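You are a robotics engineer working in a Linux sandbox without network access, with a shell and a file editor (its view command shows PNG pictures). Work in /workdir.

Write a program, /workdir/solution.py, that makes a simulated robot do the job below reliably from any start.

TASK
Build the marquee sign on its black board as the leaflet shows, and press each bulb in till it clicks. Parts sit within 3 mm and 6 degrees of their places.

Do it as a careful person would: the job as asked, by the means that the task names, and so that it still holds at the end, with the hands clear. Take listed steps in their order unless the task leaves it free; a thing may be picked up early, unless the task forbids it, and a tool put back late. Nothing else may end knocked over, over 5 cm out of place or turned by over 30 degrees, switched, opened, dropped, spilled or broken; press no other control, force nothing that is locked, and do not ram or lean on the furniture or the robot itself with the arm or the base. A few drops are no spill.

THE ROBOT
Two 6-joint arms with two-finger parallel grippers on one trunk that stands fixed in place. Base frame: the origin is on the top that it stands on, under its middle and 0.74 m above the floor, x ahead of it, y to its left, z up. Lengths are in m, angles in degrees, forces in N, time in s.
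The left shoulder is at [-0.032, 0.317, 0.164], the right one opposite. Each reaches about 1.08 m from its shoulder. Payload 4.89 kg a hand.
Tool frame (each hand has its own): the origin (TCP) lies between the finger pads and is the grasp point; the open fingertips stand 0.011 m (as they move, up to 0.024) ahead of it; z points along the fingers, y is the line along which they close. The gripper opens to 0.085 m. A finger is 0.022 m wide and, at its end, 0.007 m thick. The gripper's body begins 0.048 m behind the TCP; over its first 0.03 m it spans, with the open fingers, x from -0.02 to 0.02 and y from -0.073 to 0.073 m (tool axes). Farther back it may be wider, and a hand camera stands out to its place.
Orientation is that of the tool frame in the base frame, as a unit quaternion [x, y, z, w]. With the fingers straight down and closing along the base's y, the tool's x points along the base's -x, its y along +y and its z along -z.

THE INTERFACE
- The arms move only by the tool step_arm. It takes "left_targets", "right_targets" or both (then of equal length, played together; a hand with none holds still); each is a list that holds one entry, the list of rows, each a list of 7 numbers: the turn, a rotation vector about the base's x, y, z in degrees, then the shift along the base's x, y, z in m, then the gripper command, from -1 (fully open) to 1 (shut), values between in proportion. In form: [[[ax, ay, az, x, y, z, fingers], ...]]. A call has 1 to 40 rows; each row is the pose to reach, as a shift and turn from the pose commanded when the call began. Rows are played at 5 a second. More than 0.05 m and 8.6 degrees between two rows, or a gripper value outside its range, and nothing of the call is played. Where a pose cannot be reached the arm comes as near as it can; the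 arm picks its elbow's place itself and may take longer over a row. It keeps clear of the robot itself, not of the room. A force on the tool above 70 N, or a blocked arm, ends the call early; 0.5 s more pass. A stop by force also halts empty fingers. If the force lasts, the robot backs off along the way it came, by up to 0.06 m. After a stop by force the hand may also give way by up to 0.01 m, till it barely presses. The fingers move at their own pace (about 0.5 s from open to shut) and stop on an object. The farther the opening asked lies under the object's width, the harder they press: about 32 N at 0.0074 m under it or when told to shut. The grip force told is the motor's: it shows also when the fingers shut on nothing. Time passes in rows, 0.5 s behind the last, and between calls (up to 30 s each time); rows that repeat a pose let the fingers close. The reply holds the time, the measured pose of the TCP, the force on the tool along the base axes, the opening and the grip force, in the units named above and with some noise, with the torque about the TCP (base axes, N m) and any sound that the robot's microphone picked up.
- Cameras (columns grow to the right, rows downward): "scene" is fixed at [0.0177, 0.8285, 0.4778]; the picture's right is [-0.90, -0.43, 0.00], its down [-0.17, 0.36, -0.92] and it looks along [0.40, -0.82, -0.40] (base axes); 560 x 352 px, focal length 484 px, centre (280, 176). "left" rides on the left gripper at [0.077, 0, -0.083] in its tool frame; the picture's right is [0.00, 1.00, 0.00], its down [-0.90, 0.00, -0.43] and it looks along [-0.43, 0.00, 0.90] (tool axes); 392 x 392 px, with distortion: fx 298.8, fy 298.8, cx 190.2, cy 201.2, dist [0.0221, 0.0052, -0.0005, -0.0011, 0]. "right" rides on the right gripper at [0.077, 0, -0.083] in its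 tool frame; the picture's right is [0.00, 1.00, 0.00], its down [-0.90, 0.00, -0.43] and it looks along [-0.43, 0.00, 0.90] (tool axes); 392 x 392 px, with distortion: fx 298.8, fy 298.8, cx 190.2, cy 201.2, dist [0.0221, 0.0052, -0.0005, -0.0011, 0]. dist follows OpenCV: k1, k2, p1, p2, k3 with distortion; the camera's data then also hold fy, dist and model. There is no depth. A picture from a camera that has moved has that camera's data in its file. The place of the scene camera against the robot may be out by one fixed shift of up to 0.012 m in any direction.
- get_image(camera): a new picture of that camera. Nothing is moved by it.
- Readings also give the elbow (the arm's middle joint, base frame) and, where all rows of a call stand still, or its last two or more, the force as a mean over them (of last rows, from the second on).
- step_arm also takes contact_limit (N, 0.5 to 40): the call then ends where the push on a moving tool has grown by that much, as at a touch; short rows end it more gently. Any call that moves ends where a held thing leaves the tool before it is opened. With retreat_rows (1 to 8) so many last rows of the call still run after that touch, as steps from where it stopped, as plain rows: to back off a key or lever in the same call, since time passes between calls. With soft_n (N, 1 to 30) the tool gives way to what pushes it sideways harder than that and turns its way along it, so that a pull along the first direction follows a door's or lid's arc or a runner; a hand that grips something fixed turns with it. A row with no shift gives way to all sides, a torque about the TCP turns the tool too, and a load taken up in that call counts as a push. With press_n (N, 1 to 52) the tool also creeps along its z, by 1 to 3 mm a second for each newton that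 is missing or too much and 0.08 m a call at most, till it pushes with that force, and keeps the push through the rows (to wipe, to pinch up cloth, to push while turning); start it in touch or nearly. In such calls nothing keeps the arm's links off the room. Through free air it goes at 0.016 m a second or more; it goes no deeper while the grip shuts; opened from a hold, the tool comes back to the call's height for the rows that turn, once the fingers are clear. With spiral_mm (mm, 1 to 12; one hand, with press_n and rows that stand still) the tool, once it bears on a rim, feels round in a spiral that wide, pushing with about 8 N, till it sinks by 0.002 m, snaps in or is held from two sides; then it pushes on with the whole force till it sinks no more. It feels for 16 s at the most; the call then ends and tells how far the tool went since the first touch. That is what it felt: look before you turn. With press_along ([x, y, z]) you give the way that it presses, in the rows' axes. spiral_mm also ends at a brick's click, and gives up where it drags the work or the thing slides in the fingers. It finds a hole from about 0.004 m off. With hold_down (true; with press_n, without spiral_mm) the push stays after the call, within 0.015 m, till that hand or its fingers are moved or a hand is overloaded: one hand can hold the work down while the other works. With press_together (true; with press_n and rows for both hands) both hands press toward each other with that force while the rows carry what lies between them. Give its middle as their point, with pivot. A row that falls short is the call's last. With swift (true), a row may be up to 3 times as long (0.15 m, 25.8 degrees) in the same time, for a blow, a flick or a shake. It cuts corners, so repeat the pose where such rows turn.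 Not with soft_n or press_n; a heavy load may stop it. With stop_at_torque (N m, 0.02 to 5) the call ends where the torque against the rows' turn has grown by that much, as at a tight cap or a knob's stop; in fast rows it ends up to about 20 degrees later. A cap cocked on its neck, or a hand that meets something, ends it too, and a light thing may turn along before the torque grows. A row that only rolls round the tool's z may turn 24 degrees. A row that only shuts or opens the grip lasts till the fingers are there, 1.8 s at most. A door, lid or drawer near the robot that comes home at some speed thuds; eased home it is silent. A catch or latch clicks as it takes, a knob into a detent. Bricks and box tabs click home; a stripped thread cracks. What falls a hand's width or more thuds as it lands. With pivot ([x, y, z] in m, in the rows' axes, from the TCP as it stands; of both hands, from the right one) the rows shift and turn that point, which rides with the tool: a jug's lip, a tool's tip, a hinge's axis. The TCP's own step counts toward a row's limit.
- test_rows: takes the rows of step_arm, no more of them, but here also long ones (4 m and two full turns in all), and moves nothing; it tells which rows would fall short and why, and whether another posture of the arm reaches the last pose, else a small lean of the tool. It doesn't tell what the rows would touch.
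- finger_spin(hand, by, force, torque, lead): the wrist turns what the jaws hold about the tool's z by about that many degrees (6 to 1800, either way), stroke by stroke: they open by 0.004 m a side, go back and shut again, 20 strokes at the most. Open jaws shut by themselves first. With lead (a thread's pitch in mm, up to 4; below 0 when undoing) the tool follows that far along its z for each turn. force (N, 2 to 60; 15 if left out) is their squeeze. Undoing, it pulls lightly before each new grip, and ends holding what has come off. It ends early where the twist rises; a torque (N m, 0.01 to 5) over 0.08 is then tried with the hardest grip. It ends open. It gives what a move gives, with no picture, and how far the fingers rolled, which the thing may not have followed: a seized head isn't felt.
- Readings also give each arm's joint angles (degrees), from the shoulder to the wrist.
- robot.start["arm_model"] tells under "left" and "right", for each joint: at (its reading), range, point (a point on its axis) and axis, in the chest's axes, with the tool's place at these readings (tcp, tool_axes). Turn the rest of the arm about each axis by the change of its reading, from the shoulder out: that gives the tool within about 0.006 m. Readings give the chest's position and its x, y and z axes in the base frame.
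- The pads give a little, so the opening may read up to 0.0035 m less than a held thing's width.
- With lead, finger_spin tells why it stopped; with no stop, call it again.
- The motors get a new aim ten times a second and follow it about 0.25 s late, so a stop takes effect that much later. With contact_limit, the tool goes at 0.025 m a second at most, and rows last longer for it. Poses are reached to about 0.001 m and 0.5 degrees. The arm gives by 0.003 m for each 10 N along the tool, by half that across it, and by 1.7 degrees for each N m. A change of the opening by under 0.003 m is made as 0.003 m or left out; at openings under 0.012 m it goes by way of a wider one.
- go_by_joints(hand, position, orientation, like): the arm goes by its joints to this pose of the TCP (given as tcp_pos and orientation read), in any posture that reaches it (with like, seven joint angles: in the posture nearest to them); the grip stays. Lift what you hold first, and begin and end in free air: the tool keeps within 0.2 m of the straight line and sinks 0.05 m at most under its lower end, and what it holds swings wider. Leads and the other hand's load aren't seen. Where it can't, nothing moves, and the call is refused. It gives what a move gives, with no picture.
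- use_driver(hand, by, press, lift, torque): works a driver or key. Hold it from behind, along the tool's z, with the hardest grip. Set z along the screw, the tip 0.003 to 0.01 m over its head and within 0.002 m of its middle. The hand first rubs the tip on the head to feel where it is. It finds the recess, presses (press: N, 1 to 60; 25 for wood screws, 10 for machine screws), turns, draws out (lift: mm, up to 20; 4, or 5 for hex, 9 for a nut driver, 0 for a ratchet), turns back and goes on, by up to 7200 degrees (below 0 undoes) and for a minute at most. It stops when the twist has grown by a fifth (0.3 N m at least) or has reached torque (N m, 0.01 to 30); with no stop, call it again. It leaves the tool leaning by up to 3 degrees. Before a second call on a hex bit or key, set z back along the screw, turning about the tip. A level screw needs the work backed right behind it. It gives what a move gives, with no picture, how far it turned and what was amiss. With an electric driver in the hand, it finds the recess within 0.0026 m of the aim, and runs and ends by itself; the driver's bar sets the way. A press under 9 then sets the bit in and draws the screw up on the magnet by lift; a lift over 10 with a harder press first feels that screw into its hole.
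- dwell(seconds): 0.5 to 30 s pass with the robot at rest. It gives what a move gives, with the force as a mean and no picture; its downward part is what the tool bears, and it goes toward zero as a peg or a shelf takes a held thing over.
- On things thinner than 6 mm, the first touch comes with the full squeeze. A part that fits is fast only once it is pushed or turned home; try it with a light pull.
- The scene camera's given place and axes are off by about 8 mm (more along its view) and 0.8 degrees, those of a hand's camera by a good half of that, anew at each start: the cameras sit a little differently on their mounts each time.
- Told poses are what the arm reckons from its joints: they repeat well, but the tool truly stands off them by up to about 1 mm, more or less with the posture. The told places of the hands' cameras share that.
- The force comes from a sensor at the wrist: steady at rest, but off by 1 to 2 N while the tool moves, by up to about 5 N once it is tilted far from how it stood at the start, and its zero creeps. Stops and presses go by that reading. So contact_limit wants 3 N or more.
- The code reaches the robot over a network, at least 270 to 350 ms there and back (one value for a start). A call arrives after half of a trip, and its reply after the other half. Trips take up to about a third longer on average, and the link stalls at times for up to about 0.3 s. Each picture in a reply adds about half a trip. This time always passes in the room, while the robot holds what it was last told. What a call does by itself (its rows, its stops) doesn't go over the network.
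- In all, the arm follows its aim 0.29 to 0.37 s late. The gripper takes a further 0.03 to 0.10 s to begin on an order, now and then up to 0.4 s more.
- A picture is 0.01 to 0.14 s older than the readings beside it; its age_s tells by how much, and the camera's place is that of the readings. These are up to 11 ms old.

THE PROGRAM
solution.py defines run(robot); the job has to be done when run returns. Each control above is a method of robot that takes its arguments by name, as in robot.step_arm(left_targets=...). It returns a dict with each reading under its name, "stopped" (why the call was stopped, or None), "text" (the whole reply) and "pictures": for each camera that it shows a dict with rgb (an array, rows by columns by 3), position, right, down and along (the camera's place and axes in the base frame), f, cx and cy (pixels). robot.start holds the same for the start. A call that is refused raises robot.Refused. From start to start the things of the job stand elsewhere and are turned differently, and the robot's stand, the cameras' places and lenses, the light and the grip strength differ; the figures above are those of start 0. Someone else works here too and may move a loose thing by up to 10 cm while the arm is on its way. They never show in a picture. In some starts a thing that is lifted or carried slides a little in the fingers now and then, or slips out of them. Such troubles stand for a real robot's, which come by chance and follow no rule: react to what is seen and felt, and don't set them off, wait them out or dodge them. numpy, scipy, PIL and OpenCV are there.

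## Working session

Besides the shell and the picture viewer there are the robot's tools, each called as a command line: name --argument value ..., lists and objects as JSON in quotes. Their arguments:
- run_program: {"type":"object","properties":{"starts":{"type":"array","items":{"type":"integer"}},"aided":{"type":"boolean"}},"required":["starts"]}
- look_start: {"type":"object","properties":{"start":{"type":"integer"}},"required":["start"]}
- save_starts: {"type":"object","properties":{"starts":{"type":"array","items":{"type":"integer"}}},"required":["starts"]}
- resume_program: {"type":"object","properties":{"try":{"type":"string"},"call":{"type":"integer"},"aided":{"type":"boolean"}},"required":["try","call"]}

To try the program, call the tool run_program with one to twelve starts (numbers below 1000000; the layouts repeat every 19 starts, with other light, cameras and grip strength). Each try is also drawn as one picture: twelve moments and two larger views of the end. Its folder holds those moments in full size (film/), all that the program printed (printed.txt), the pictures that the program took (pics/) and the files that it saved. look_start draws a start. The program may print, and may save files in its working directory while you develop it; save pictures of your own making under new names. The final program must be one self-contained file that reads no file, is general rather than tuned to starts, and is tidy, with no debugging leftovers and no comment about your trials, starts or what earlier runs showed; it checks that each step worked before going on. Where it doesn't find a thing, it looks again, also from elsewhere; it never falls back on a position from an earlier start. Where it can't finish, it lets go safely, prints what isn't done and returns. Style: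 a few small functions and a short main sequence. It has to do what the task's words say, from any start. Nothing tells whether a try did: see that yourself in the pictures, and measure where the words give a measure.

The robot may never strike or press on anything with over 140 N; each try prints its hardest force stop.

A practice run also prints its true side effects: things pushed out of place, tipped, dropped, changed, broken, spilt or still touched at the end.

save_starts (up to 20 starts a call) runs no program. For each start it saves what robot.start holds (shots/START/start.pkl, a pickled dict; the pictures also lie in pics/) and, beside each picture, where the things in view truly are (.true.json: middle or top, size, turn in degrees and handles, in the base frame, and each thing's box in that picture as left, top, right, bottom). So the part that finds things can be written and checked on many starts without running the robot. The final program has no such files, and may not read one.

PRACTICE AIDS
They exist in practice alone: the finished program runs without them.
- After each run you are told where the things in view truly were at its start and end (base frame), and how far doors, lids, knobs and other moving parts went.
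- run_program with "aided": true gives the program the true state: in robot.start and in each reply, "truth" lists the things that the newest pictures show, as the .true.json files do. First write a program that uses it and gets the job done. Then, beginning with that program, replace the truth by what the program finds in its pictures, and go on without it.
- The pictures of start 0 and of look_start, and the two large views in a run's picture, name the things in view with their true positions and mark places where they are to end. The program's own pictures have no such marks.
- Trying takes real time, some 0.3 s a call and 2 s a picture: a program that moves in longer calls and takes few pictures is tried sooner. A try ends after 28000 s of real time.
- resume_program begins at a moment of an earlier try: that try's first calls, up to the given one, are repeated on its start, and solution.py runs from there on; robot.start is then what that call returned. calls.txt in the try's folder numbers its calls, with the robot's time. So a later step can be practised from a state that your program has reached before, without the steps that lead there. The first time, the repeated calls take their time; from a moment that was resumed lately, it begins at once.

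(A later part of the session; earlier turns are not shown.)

```bash
cd /workdir; wc -l parts/*.py; cat parts/e_job.py
```

```text
  307 parts/a_geom.py
  214 parts/b_vision.py
  191 parts/c_arm.py
  256 parts/d_bench.py
  398 parts/e_job.py
  412 parts/e_test.py
   84 parts/z_dev.py
 1862 total
# ---------------------------------------------------------------- grips

Plan = namedtuple("Plan", "ease arm thing grip width spare")      # the grip is the tool's pose in the thing's frame


def pinches(frames, width, reach, aside=0.0):
    """Grips that point down the frames' z and close along their y, with the tips that far past their origins."""
    return np.array(frames) @ DOWN @ frame(aside, 0, reach - fingertip(width)), width


def letter_grips(letter):
    """Grips on an O's side walls or on the B's middle bar, in two kinds: upright and leaning."""
    spots = [frame(x, yaw=90) for x in (-0.03375, 0.03375)] if letter.round else [frame()]
    kinds = (((0,), 0.008), ((-28, -14, 14, 28), 0.005))
    return [[pinches([spot @ frame(0, 0, -depth, yaw, lean) for spot in spots for yaw in (0, 180) for lean in leans],
                     0.029 if letter.round else 0.025, 0.006)] for leans, depth in kinds]


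def slanted_grips(upright):
    """Grips on the globe from which the hand's camera sees the stem, so that the bulb can go into a post."""
    yaws = range(0, 360, 20) if upright else [0]
    return [pinches([frame(yaw=yaw, pitch=-35) for yaw in yaws], 2 * GLOBE, 0.0066, 0.0034)]


def slanted(plan):
    return plan.grip[2, 2] < -0.7


def overhead_grips():
    """Grips from above on a lying bulb, in four kinds: on the globe, square on other parts, askew, and leaning."""
    kinds = [{}, {}, {}, {}]
    for yaw, aside in itertools.product(range(0, 180, 12), np.arange(-0.036, 0.037, 0.004)):
        pads = frame(yaw=yaw) @ frame(aside)
        points = put(inverse(pads), Bulb.outline)[:, :2]
        inner, outer = (points[np.abs(points[:, 0]) < half] for half in (0.008, 0.012))
        if len(inner) > 20 and np.ptp(outer[:, 1]) < np.ptp(inner[:, 1]) + 0.0005:
            near, far = (inner[np.abs(inner[:, 1] - end(inner[:, 1])) < 0.0003].mean(0) for end in (min, max))
            skew, width = np.abs(far - near)
            centred = frame(pitch=-LYING) @ pads @ frame(y=(near[1] + far[1]) / 2)
            frames = [(2 if skew > 0.1 * width else int(abs(width - 2 * GLOBE) > 0.001), centred)]
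            if 0.02 < width < 0.033 and abs(near[0] + far[0]) < 0.006:
                frames += [(3, centred @ frame(pitch=lean) @ frame(z=0.004)) for lean in (-40, -25, 25, 40)]
            for kind, pose in frames if skew < 0.5 * width else ():
                kinds[kind].setdefault(round(width, 3), []).extend([pose, pose @ frame(yaw=180)])
    return [[pinches(frames, width, 0.008) for width, frames in kind.items()] for kind in kinds]


def ease(bench, arm, thing, tools, width, spare):
    """How easily a hand gets into and out of tool poses round a thing; 0 where it cannot."""
    blocks = bench.blocks(but=thing)
    rooms = np.array([arm.room(tools, width, blocks)] + [arm.room(tools @ frame(z=-back), width + spare, blocks)
                                                         for back in (0, 0.007, 0.014, 0.025, 0.045)])
    failures = np.array([sum(close_to(tool, failed, 0.008, 20) for failed in bench.failed) for tool in tools])
    eases = (np.minimum(rooms, spare / 2).mean(0) - 1e-4 * bench.effort(arm, tools)) * 0.6 ** failures
    return np.where(rooms.min(0) > 0.0012, eases, 0)


def plan_grip(bench, thing, grips, homes=()):
    """The easiest way to take a thing that also lets it be put at one of its homes, or None."""
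    plans = []
    for arm, (poses, width), spare in itertools.product(bench.arms, grips, (0.012, 0.006)):
        eases = ease(bench, arm, thing, thing.pose @ poses, width, spare)
        if len(homes):
            eases = np.minimum(eases, np.max([ease(bench, arm, thing, home @ poses, width, spare)
                                              for home in homes], axis=0))
        plans += [Plan(value, arm, thing, pose, width, spare) for value, pose in zip(eases, poses) if value > 0]
    misses = dict.fromkeys(bench.arms, 0)
    for plan in sorted(plans, key=lambda plan: -plan.ease):
        hover = thing.pose @ plan.grip @ frame(z=-0.045)
        if misses[plan.arm] < 12 and bench.ways(plan.arm, hover, plan.width + plan.spare):
            return plan
        misses[plan.arm] += 1
    return None


def choose(bench, choices, homes=()):
    """Of things with a kind of grips each, the plan for the first that is easy enough, else for the easiest."""
    plans = []
    for plan in filter(None, (plan_grip(bench, thing, grips, homes) for thing, grips in choices)):
        if plan.ease > (0.0025 if slanted(plan) else 0.0035):
            return plan
        plans.append(plan)
    return max(plans, key=lambda plan: plan.ease, default=None)


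def plan_bulb(bench, bulbs):
    """The bulb to take next and how: if possible in a slanted grip, else from above, to lay it down elsewhere."""
    bulbs = sorted(bulbs, key=lambda bulb: -bulb.pose[2, 3])
    return choose(bench, [(bulb, slanted_grips(bulb.upright)) for bulb in bulbs]
                  + [(bulb, grips) for grips in overhead_grips() for bulb in bulbs if not bulb.upright])


# ---------------------------------------------------------------- taking, bringing and letting go

def take(bench, plan, view):
    """Take a thing that a view has just shown, after a second look from close by."""
    _, arm, thing, grip, width, spare = plan
    bench.failed.append(thing.pose @ grip)
    views = [view] if view.arm is arm else list(bench.views_of([thing.pose[:2, 3]], 0.22, arms=[arm]))
    bench.travel(arm, thing.pose @ grip @ frame(z=-0.045), width + spare)
    match = refit(thing, thing.pose, [*views, bench.look(arm)], thing.play, 10 * thing.play, (6, 4, 3, 2))
    if match.share < 0.45:
        raise Retry(f"the {thing.name} is no longer where it was")
    thing.pose, goal = match.pose, match.pose @ grip
    if arm.room(goal[None], width + spare, bench.blocks(but=thing))[0] < 0.0003:
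        raise Retry(f"there is no room for the fingers round the {thing.name}")
    arm.touch(goal @ frame(z=-0.032), goal, 5)
    if close_to(arm.pose, goal, 0.003, 3):
        arm.set_fingers(0.0)
    if arm.opening or not -0.0045 < arm.gap - width < 0.003:
        arm.set_fingers(width + spare)
        arm.go(goal @ frame(z=-0.045))
        raise Retry(f"the fingers did not get hold of the {thing.name}")
    arm.thing, arm.held = thing, inverse(arm.pose) @ thing.pose
    arm.go(raised(arm.pose, 0.03))
    arm.check_hold()
    bench.failed.pop()


def easiest(bench, arm, places, bonus=0.0):
    """Of several places for what a hand holds, the one where it is easiest to let go."""
    tools = places @ inverse(arm.held)
    eases = ease(bench, arm, arm.thing, tools, arm.gap, 0.01)
    for best in np.argsort(-(eases + bonus)):
        if eases[best] > 0 and bench.ways(arm, raised(tools[best], 0.05)):
            return places[best]
    raise Retry(f"there is no room to put the {arm.thing.name}")


def look_past(bench, arm):
    """Look how a thing lies in the hand, and at the board behind it. Gives the board's pose in that picture."""
    arm.check_hold()
    view = bench.look(arm)
    held = refit(arm.thing, arm.pose @ arm.held, [view], *arm.thing.slip, (20, 14, 8, 4, 2, 2))
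    hiding = [put_balls(held.pose, arm.thing.balls)] + [put_balls(bench.board.seat(post), Bulb.balls[:2])
                                                        for post in bench.board.filled]
    board = fit(bench.board, bench.board.pose, [view.without(np.vstack(hiding))],
                np.array([0.002, 0.002, 0.002, 0.005, 0.005, 0.01]), (6, 4, 3, 2))
    if held.share < 0.4:
        raise Retry(f"the {arm.thing.name} does not show in the hand as it should")
    if board.count > 40 and board.share < 0.3:
        raise Retry("the board is no longer where it was")
    if board.count > 100 and board.share > 0.6:
        bench.place(bench.board, board.pose)
    arm.held = inverse(arm.pose) @ held.pose
    return board.pose


def bring(bench, arm, homes, clear):
    """Bring what a hand holds to that far above one of its homes. Gives the tool's pose with the thing at home."""
    for _ in range(3):
        held, home = arm.held, inverse(bench.board.pose) @ easiest(bench, arm, bench.board.pose @ homes)
        bench.travel(arm, raised(bench.board.pose @ home @ inverse(held), 0.05))
        goal = look_past(bench, arm) @ home @ inverse(arm.held)
        if close_to(held, arm.held, 0.006, 7):
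            break
    for _ in range(3):
        if arm.touch(raised(goal, clear + 0.015), raised(goal, clear), 6):
            arm.check_hold()
            raise Retry("the hand met something over the board")
        goal = look_past(bench, arm) @ home @ inverse(arm.held)
        if close_to(arm.pose, raised(goal, clear), 0.004, 4):
            return goal
    raise Retry(f"the {arm.thing.name} does not stay put in the fingers")


def let_go(arm):
    arm.set_fingers(arm.gap + 0.01)
    arm.thing.pose, arm.thing = arm.pose @ arm.held, None
    arm.go(arm.pose @ frame(z=-0.035))


def free_places(bench, bulb):
    """Places to lay a bulb on and beside the rack, and how easily a slanted grip takes it from there."""
    spots = [(x, y, LOW) for x in (-0.058, 0, 0.058) for y in (-0.029, 0.029)] + [
        (x, y, LOW - PLATE) for x in (-0.17, 0, 0.17) for y in (-0.14, 0, 0.14) if x or y]
    places = bench.rack.pose @ np.array([frame(*spot, yaw, LYING) for spot in spots for yaw in range(0, 360, 30)])
    places = places[room_over(put_balls(places, Bulb.balls), bench.blocks(but=bulb)) > -0.002]
    (grip, width), = slanted_grips(upright=False)
    eases = np.max([ease(bench, arm, bulb, places @ grip, width, 0.012) for arm in bench.arms], axis=0)
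    return places, eases + 0.001 * (places[:, 2, 3] > PLATE)


def lay_down(bench, arm):
    """Lay a letter back where it was taken, or a bulb where there is room round it."""
    thing = arm.thing
    places, bonus = free_places(bench, thing) if isinstance(thing, Bulb) else (thing.pose[None], 0.0)
    goal = easiest(bench, arm, raised(places, 0.003), bonus) @ inverse(arm.held)
    bench.travel(arm, raised(goal, 0.05))
    arm.touch(raised(goal, 0.017), raised(goal, -0.006), 4)
    let_go(arm)
    if isinstance(thing, Bulb):
        bench.bulbs[bench.bulbs.index(thing)] = Bulb(thing.pose)


def empty_hands(bench):
    """Lay down what a hand still holds. What it has lost is taken to lie below it, or to stand in a post there."""
    for arm in bench.arms:
        if arm.thing and arm.gap > 0.003:
            arm.go(raised(arm.pose, 0.03))
            lay_down(bench, arm)
        elif arm.thing:
            lost, arm.thing = arm.thing, None
            lost.pose = flattened(arm.pose @ arm.held, BOARD + POST)
            if lost in bench.bulbs:
                bench.bulbs.remove(lost)
                bench.board.filled |= set(np.flatnonzero(norm(put(bench.board.pose, POSTS) - lost.pose[:3, 3]) < 0.01))


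def recover(bench):
    empty_hands(bench)
    if bench.bumped:
        bench.leaflet.pose = None
        bench.find(bench.leaflet, bench.overview())
        bench.bumped = False
    for part in (bench.board, bench.rack):
        bench.spot_bulbs(bench.inspect(part, 0.33))


# ---------------------------------------------------------------- the job

def move_letter(bench, letter, view):
    """Take a letter, set it over its posts and let it go."""
    plan = choose(bench, [(letter, grips) for grips in letter_grips(letter)], bench.board.pose @ letter.homes)
    if plan is None:
        raise Retry(f"no hand can take the {letter.name}")
    take(bench, plan, view)
    arm = plan.arm
    goal = bring(bench, arm, letter.homes, POST + 0.007)
    arm.touch(raised(goal, POST + 0.004), raised(goal, -0.002), 8)
    if arm.above(goal) > 0.001:
        arm.press(12, soft_n=3)
    if arm.above(goal) > POST - 0.004:
        arm.press(12, spiral_mm=4)
    arm.check_hold()
    if arm.above(goal) > 0.006:
        raise Retry(f"the {letter.name} did not go over its posts")
    let_go(arm)


def set_letter(bench, letter):
    """Move a letter until a close look shows it flat on the board at its place."""
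    for _ in range(3):
        view = bench.inspect(letter, 0.22)
        if bench.board.covers(letter.pose[:3, 3]) and bench.track(bench.board, view):
            if any(close_to(letter.pose, bench.board.pose @ home, 0.004, 7) for home in letter.homes):
                letter.pose = flattened(letter.pose, BOARD + PLATE)
                return bench.mounted.append(letter)
        move_letter(bench, letter, view)
    raise Retry(f"the {letter.name} does not sit right")


def feel_globe(bench, bulb, *kinds):
    """Set the shut fingertips on top of a bulb. Gives the arm, its pose on the globe and whether it felt that."""
    plan = choose(bench, [(bulb, [pinches(inverse(bulb.pose) @ raised(np.array(tips), GLOBE + 0.01), 0.0, 0.0)])
                          for tips in kinds])
    if plan is None:
        raise Retry("no hand can reach the bulb")
    arm, goal = plan.arm, raised(bulb.pose @ plan.grip, -0.01)
    bench.travel(arm, raised(goal, 0.045), 0.0)
    return arm, goal, arm.touch(raised(goal, 0.015), raised(goal, -0.004), 4)


def roll_out(bench, bulb):
    """Roll a bulb away from what it lies against."""
    sides = [frame(*bulb.pose[:3, 3], bearing(bulb.pose[:2, 1]) + yaw) for yaw in (0, 180)]
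    beside = bench.blocks(but=bulb)[1:]
    side = max(sides, key=lambda side: room_over(put_balls(side @ frame(0.012), Bulb.balls[:1]), beside))
    flat = [side @ frame(-0.006, yaw=yaw) for yaw in (0, 180)]
    on_edge = [tip @ offset([0, 0.006 * way, 0.003, 0.45 * way, 0, 0]) for tip in flat for way in (-1, 1)]
    arm, goal, felt = feel_globe(bench, bulb, flat, on_edge)
    if felt:
        arm.follow(line(arm.pose, frame(*0.026 * side[:3, 0]) @ arm.pose, 0.003), press_n=4, press_along=[0, 0, -1])
    arm.go(raised(arm.pose, 0.045))
    bench.failed.clear()


def next_bulb(bench):
    """Choose a bulb, first any that has fallen on the board, and look at it. Gives a plan to take it and the view."""
    search = itertools.chain(*(bench.lookouts(0.3, bench.rack.pose[:3, 3], lean) for lean in (0, 35)))
    for _ in range(3 * len(LOOKOUTS)):
        if not bench.bulbs:
            view = next(search, None)
            if view is None:
                break
            if bench.track(bench.rack, view):
                bench.spot_bulbs(view)
            continue
        due = [bulb for bulb in bench.bulbs if bench.board.covers(bulb.pose[:3, 3])] or bench.bulbs
        rough = plan_bulb(bench, due)
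        spot = (rough.thing if rough else due[0]).pose[:3, 3]
        view = bench.look_at(spot, 0.22)
        if bench.track(bench.rack, view):
            bench.spot_bulbs(view)
            near = [bulb for bulb in bench.bulbs if norm(bulb.pose[:3, 3] - spot) < 0.025]
            plan = plan_bulb(bench, near)
            stuck = not (plan or rough) or sum(norm(tool[:3, 3] - spot) < 0.025 for tool in bench.failed) > 1
            if stuck and near and not near[0].upright:
                roll_out(bench, near[0])
            elif plan:
                return plan, view
    raise Retry("no bulb is to be found where a hand can take it")


def fetch_bulb(bench):
    """Take a bulb in a slanted grip, if need be after laying it down in the open. Gives the arm that holds it."""
    for _ in range(5):
        plan, view = next_bulb(bench)
        take(bench, plan, view)
        arm, bulb = plan.arm, plan.thing
        bulb.upright, arm.held = False, arm.held @ frame(yaw=bearing(plan.grip[:2, 2]))
        if slanted(plan):
            return arm
        bench.failed += [bulb.pose @ grips[0] for grips, _ in slanted_grips(upright=False)]
        lay_down(bench, arm)
    raise Retry("no bulb lies so that it can be taken for the sign")


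def enter_bore(bench, arm, post):
    """Set the stem into a post. If it bears on the rim, try along the line of sight, which a picture tells least."""
    homes = np.array([frame(*POSTS[post] + COLLAR * UP, yaw) for yaw in range(0, 360, 15)])
    clear = STEM - COLLAR + 0.004
    for miss in (0, 0.003, 0, -0.003, 0.0055, -0.0055):
        goal = bring(bench, arm, homes, clear + 0.003)
        aim = frame(*miss * unit((goal @ arm.held - goal @ CAMERA)[:3, 3] * (1, 1, 0))) @ goal
        bench.board.filled.add(post)
        arm.touch(raised(aim, clear), raised(aim, 0.004), 4)
        arm.press(12)
        arm.check_hold()
        if -0.003 < arm.above(goal) < 0.007:
            return goal
        arm.go(raised(aim, 0.03))
        bench.board.filled.remove(post)
    raise Retry("the stem did not find its post")


def press_home(arm, goal, tries):
    """Press till the bulb clicks. A tilted one will not, so each try is a force with a step ahead and one aside."""
    for force, ahead, aside in tries:
        if not arm.clicked:
            arm.press(force, frame(*ahead * np.cross(goal[:3, 1], UP) + aside * goal[:3, 1]) @ goal)


def push_on_globe(bench, post):
    """Feel with the shut fingertips whether a bulb stands in a post, and if so, press it home."""
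    bulb = Bulb(bench.board.seat(post))
    arm, goal, standing = feel_globe(bench, bulb, [bulb.pose @ frame(yaw=yaw) for yaw in range(0, 360, 30)])
    arm.clicked = False
    if arm.above(goal) > 0.0015:
        press_home(arm, goal, [(32, 0, 0), (32, 0.002, 0), (32, 0, 0.002), (32, -0.002, 0), (32, 0, -0.002)])
    proud = arm.above(goal) > 0.0015 and not arm.clicked
    arm.go(raised(goal, 0.045))
    if proud:
        raise Retry("the bulb does not go home")
    return standing


def set_bulb(bench, post):
    if post in bench.board.filled:
        if push_on_globe(bench, post):
            return
        bench.board.filled.remove(post)
    arm = fetch_bulb(bench)
    arm.clicked = False
    goal = enter_bore(bench, arm, post)
    press_home(arm, goal, [(19, 0, 0), (23, 0, 0), (21, 0.0016, 0), (21, -0.0016, 0)])
    bench.bulbs.remove(arm.thing)
    let_go(arm)
    if not arm.clicked:
        raise Retry("the bulb did not click")


def withdraw(bench):
    """Set down what is still held and take both hands up and away."""
    anyway = contextlib.suppress(Retry, bench.robot.Refused)
    with anyway:
        empty_hands(bench)
    for arm in (bench.active, bench.other(bench.active)):
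        with anyway:
            if arm.thing and arm.touch(arm.pose, raised(arm.pose, -arm.pose[2, 3]), 4):
                let_go(arm)
            arm.go(raised(arm.pose, max(0.15 - arm.pose[2, 3], 0)))
            bench.travel(arm, arm.rests[0])


def run(robot):
    bench = Bench(robot)
    try:
        survey(bench)
        for letter in bench.letters:
            attempt(bench, set_letter, letter, recover)
        for post in range(len(POSTS)):
            attempt(bench, set_bulb, post, recover)
        print("The sign is built.")
    except (GiveUp, Retry, robot.Refused) as trouble:
        letters, bulbs = len(bench.letters) - len(bench.mounted), len(POSTS) - len(bench.board.filled)
        print(f"Not done, as {trouble}: {letters} letters and {bulbs} bulbs are left.")
    withdraw(bench)
```

```bash
cd /workdir; cat parts/d_bench.py
```

```text
# ---------------------------------------------------------------- the bench: what is where, and how to get there

# The table, and the foot and the leaning pole of the robot's mast.
FIXED = [(frame(), 9.0, 9.0, 0.0), (frame(-0.03, 0, 0.1), 0.08, 0.03, 0.02),
         (frame(-0.17, 0, 0.75, pitch=-15), 0.0, 0.0, 0.03)]
# The heights at which a way across may begin and end, in the order in which they are tried.
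HEIGHTS = [(z, z) for z in (0.0, 0.11, 0.15, 0.2, 0.26, 0.33, 0.4)] + [(0.11, 0.26), (0.26, 0.11), (0, 0.26), (0.26, 0)]
LOOKOUTS = [(0.38, 0.3), (0.4, 0.0), (0.38, -0.3), (0.22, 0.15), (0.22, -0.15), (0.55, 0.15), (0.55, -0.15),
            (0.3, 0.5), (0.3, -0.5), (0.6, 0.45), (0.6, -0.45)]


class Bench:
    def __init__(self, robot):
        self.robot = robot
        self.arms = [Arm(robot, "left"), Arm(robot, "right")]
        self.active = self.arms[0]
        self.board, self.rack, self.leaflet = Board(), Rack(), Leaflet()
        self.letters = [Letter(colour) for colour in PLACES]
        self.bulbs = []           # those that are not in the sign yet
        self.mounted = []         # the letters on the board
        self.failed = []          # tool poses in which a grip has failed
        self.bumped = False       # whether a hand may have moved the leaflet, which stands highest

    def other(self, arm):
        return self.arms[arm is self.arms[0]]

    def blocks(self, but=None):
        """Everything that is in the way; until the leaflet is found, all that is as low or as far as it."""
        if self.leaflet.pose is None:
            return FIXED + [(frame(z=0.28), 9.0, 9.0, 0.0), (frame(0.66, pitch=-90), 9.0, 9.0, 0.0)]
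        blocks = FIXED + [(frame(*arm.base[:2]), 0.0, 0.0, 0.078) for arm in self.arms]
        for thing in (self.leaflet, self.board, self.rack, *self.letters, *self.bulbs):
            if thing.pose is not None and thing not in (but, self.arms[0].thing, self.arms[1].thing):
                blocks += thing.blocks()
        bare = [post for post in range(len(POSTS)) if self.letters[post // 4] not in (but, *self.mounted)]
        blocks += [(self.board.pose @ frame(*POSTS[post]), 0.007, 0.007, 0.0) for post in bare]
        return blocks + [(self.board.seat(post), 0.0, 0.0, GLOBE) for post in self.board.filled]

    def route(self, arm, start, goal, waiting, opening=None, below=0.0):
        """A free way up, across and down between two tool poses, or None.

        Meanwhile the other hand is at the waiting pose, and the fingers may go to a new opening.
        At the goal, the hand may go on to sink by below.
        """
        if start is goal:
            return []
        blocks, others = self.blocks(), self.other(arm).balls(waiting[None])[0]

        def apart(*poses):
            return room_between(arm.balls(np.array(poses)), others).min()

        def free(poses, gap, rising):
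            """A way that begins in a tight place, or just out of range, only has to open out."""
            rooms = arm.room(poses, gap, blocks, arm.load)
            rooms = rooms[np.argmax(rooms[:3] > -1):]
            escape = max(rooms[0], -0.03) - 0.004 + 0.004 * np.arange(len(rooms)) if rising else 1
            return (rooms >= np.minimum(escape, 0.012)).all() and rooms[-1] >= 0.012

        if not apart(goal, raised(goal, -below), raised(goal, -below) @ frame(z=-0.04)) > 0.038:
            return None
        for draw_in, (first, last) in itertools.product((False, True), HEIGHTS):
            across = arm.swing(raised(start, max(first - start[2, 3], 0)), raised(goal, max(last - goal[2, 3], 0)),
                               draw_in)
            if all(free(across, gap, first > 0.1) for gap in (arm.gap, opening) if gap is not None):
                way = np.concatenate([line(start, across[0]), across[1:], line(across[-1], goal)])
                if apart(*way) > min(0.033, apart(start) - 0.003):
                    return way
        return None

    def ways(self, arm, goal, opening=None, below=0.05):
        """Three ways or None: for an arm to make room, for the other to make room, and on to the goal."""
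        other = self.other(arm)
        for detour, rest in itertools.product((arm.pose, arm.rests[0]), (other.pose, *other.rests)):
            legs = ((arm, detour, goal, rest, opening, below), (other, other.pose, rest, detour),
                    (arm, arm.pose, detour, other.pose))
            ways = list(itertools.takewhile(lambda way: way is not None, (self.route(*leg) for leg in legs)))
            if len(ways) == 3:
                return ways[::-1]
        return None

    def travel(self, arm, goal, opening=None, below=0.05):
        ways = self.ways(arm, goal, opening, below)
        if ways is None:
            raise NoWay("there is no free way")
        self.active = arm
        stopped = arm.follow(ways[0]) or self.other(arm).follow(ways[1]) or arm.follow(ways[2], opening)
        arm.check_hold()
        if stopped or max(hand.force for hand in self.arms) > 15:
            self.bumped = True
            raise Retry("a hand met something on its way")
        if not close_to(arm.pose, goal, 0.005, 3):
            raise NoWay("the hand did not get there")

    def effort(self, arm, tools):
        """How awkward tool poses are for an arm: by travel, stretch, nearness to the other and a change of arms."""
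        travel = np.abs(arm.solve(tools) - arm.joints).max(1)
        stretch = np.abs(norm(tools[:, :2, 3] - arm.base[:2]) - 0.4)
        nearness = np.maximum(0.22 - norm((tools @ frame(z=-HAND))[:, :2, 3] - self.other(arm).base[:2]), 0)
        return travel + 5 * stretch + 100 * nearness + 1.5 * (arm is not self.active)

    def look(self, arm):
        return View(self.robot.get_image(camera=arm.side)["pictures"][arm.side], arm)

    def look_at(self, point, distance, arms=None, lean=0, yaw=None):
        """Look at a point from above, with the empty hand that gets there most easily."""
        options, blocks = [], self.blocks()
        turns = [(y, p) for y in range(0, 360, 20) for p in (lean, lean + 12, lean - 12, lean + 25)]
        wishes = [abs(p - lean) / 8 + (0 if yaw is None else abs((y - yaw + 180) % 360 - 180) / 10) for y, p in turns]
        cameras = np.array([frame(*point, y, -p) @ DOWN @ frame(z=-distance) for y, p in turns])
        tools = cameras @ inverse(CAMERA)
        sights = put_balls(cameras, np.array([(0, 0, z, 0.02) for z in np.linspace(0.05, distance, 8)]))
        for arm in arms or [arm for arm in self.arms if not arm.thing]:
            foot = arm.posture(arm.solve(tools))[1]
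            free = (arm.room(tools, WIDE, blocks) > 0.015) & (room_between(sights, foot) > 0)
            costs = np.where(free, wishes + self.effort(arm, tools), np.inf)
            options += [(costs[best], arm, tools[best]) for best in np.argsort(costs)[:6] if free[best]]
        for _, arm, tool in sorted(options, key=lambda option: option[0]):
            with contextlib.suppress(NoWay):
                self.travel(arm, tool, WIDE, below=distance / 3)
                other, foot = self.other(arm), arm.posture(arm.joints[None])[1][0]
                return self.look(arm).without(np.vstack([other.balls(other.pose[None])[0], foot]))
        raise NoWay("there is no place to look from")

    def views_of(self, spots, distance, **options):
        """One after the other, views of those spots of the table that can be looked at."""
        for spot in spots:
            with contextlib.suppress(NoWay):
                yield self.look_at(np.array([*spot, 0.02]), distance, **options)

    def lookouts(self, distance, near=None, lean=0):
        """Views of the whole table, beginning near a point."""
        if near is None:
            return self.views_of(LOOKOUTS, distance, yaw=0)
        return self.views_of([near[:2], *sorted(LOOKOUTS, key=lambda spot: norm(spot - near[:2]))], distance, lean=lean)

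    def overview(self):
        return list(itertools.islice(self.lookouts(0.46), 3))

    def find(self, part, views=()):
        """Find a part in the views given, else from more and more places. What may be it gets a look of its own."""
        more = self.lookouts(0.42, None if part.pose is None else part.pose[:3, 3])
        for views in itertools.chain([views] if views else [], ([view] for view in more)):
            pose = recognise(part, views)
            if pose is None:
                score, rough = locate(part, views)
                closer = self.views_of([rough[:2, 3]] if score > 0.15 else [], 0.36)
                pose = next((recognise(part, [view]) for view in closer), None)
            if pose is not None:
                return self.place(part, pose)
        raise GiveUp(f"the {part.name} is not to be found")

    def place(self, part, pose):
        """Note where a part is. The letters on the board go with it."""
        if part in (self.board, self.rack):
            pose = flattened(pose, part.height)
        for letter in self.mounted if part is self.board else ():
            letter.pose = pose @ inverse(part.pose) @ letter.pose
        part.pose = pose

    def track(self, part, view):
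        """Bring a part up to date with a view. Tells whether it is still there; if not, it is found anew."""
        match = fit(part, part.pose, [view])
        if match.count > 60 and match.share < 0.55:
            self.find(part)
            return False
        if match.count > 60:
            self.place(part, match.pose)
        return True

    def inspect(self, part, distance, arms=None):
        """A close view of a part, which is brought up to date with it."""
        for _ in range(3):
            view = self.look_at(part.pose[:3, 3], distance, arms)
            if self.track(part, view):
                return view
        raise Retry(f"the {part.name} does not show well enough")

    def level(self, point):
        """The height of what a bulb would lie on there."""
        return max([0.0] + [part.pose[2, 3] for part in (self.board, self.rack, *self.letters) if part.covers(point)])

    def spot_bulbs(self, view):
        """Bring the list of bulbs up to date with what a view shows."""
        seen = standing_bulbs(view, self.rack.pose)
        upright = [bulb.pose for bulb in seen] + [self.board.seat(post) for post in self.board.filled]
        collars = view.project(np.array([pose[:3, 3] - 0.015 * UP for pose in upright] + [10 * UP]))
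        for pixel in collar_spots(view):
            point = view.on_level(pixel, PLATE + 0.011)
            if norm(collars - pixel).min() / view.focal[0] * norm(point - view.pose[:3, 3]) > 0.016:
                share, bulb = loose_bulb(view, pixel, self.level(point))
                if share > 0.55 and not any(map(bulb.overlaps, seen)):
                    seen.append(bulb)
        for old in self.bulbs:
            _, share, count = fit(old, old.pose, [view], reaches=(3, 2))
            if not any(map(old.overlaps, seen)) and (count < 45 or share > 0.35):
                seen.append(old)
        self.bulbs = seen


def calibrate(bench, arm):
    """Find how a hand's camera really sits on its mount, from views of the board from several sides."""
    board, facing = bench.board, bearing(bench.board.pose[:3, 3] - arm.base)
    sightings = []
    for end, turn, lean, distance in ((0.05, 0, 0, 0.34), (0, 80, 20, 0.29), (-0.05, 0, 35, 0.29),
                                      (0, -80, 20, 0.29), (-0.05, -40, 5, 0.34)):
        view = bench.look_at((board.pose @ frame(end))[:3, 3], distance, [arm], lean, facing + turn)
        pose = recognise(board, [view])
        if pose is not None:
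            sightings = [s for s in sightings if close_to(pose, s[1], 0.035, 4)] + [(view, pose)]
        if len(sightings) == 4:
            break
    if len(sightings) < 3:
        raise Retry("the board did not show well enough")
    start = flattened(sightings[-1][1], BOARD)
    shown = [POSTS[view.shows(put(pose, POSTS))] for view, pose in sightings]

    def misses(x):
        mount, place = offset(x[:6]), start @ offset([*x[6:8], 0, 0, 0, x[8]])
        return np.concatenate([x[:6] / 0.02] + [
            (view.project(put(place, posts), view.told @ mount) - view.project(put(pose, posts))).ravel()
            for (view, pose), posts in zip(sightings, shown)])

    best = least_squares(misses, np.zeros(9), x_scale=0.01, loss="soft_l1", f_scale=0.5)
    if np.std(best.fun) > 1.0:
        raise Retry("the views of the board disagree")
    arm.mount, arm.doubt = offset(best.x[:6]), 0.0
    board.pose = start @ offset([*best.x[6:8], 0, 0, 0, best.x[8]])


def survey(bench):
    """Find the leaflet and the board, set both cameras right, then find the letters, the rack and the bulbs."""
    for arm in bench.arms:
        arm.go(raised(arm.pose, 0.37 - arm.pose[2, 3]))
    views = bench.overview()
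    for part in (bench.board, bench.leaflet):
        bench.find(part, views)
    for arm in (bench.active, bench.other(bench.active)):
        attempt(bench, calibrate, arm, lambda bench: bench.find(bench.board))
    for part in (bench.leaflet, bench.rack, *bench.letters):
        bench.find(part, views)
    for view in views:
        bench.spot_bulbs(view)


def attempt(bench, step, subject, recovery):
    """Do a step; after a failure, recover and do it again."""
    for failures in range(8):
        try:
            if failures:
                recovery(bench)
            return step(bench, subject)
        except (Retry, bench.robot.Refused) as trouble:
            print(f"Trouble: {trouble}.")
    raise GiveUp("one step failed again and again")
```

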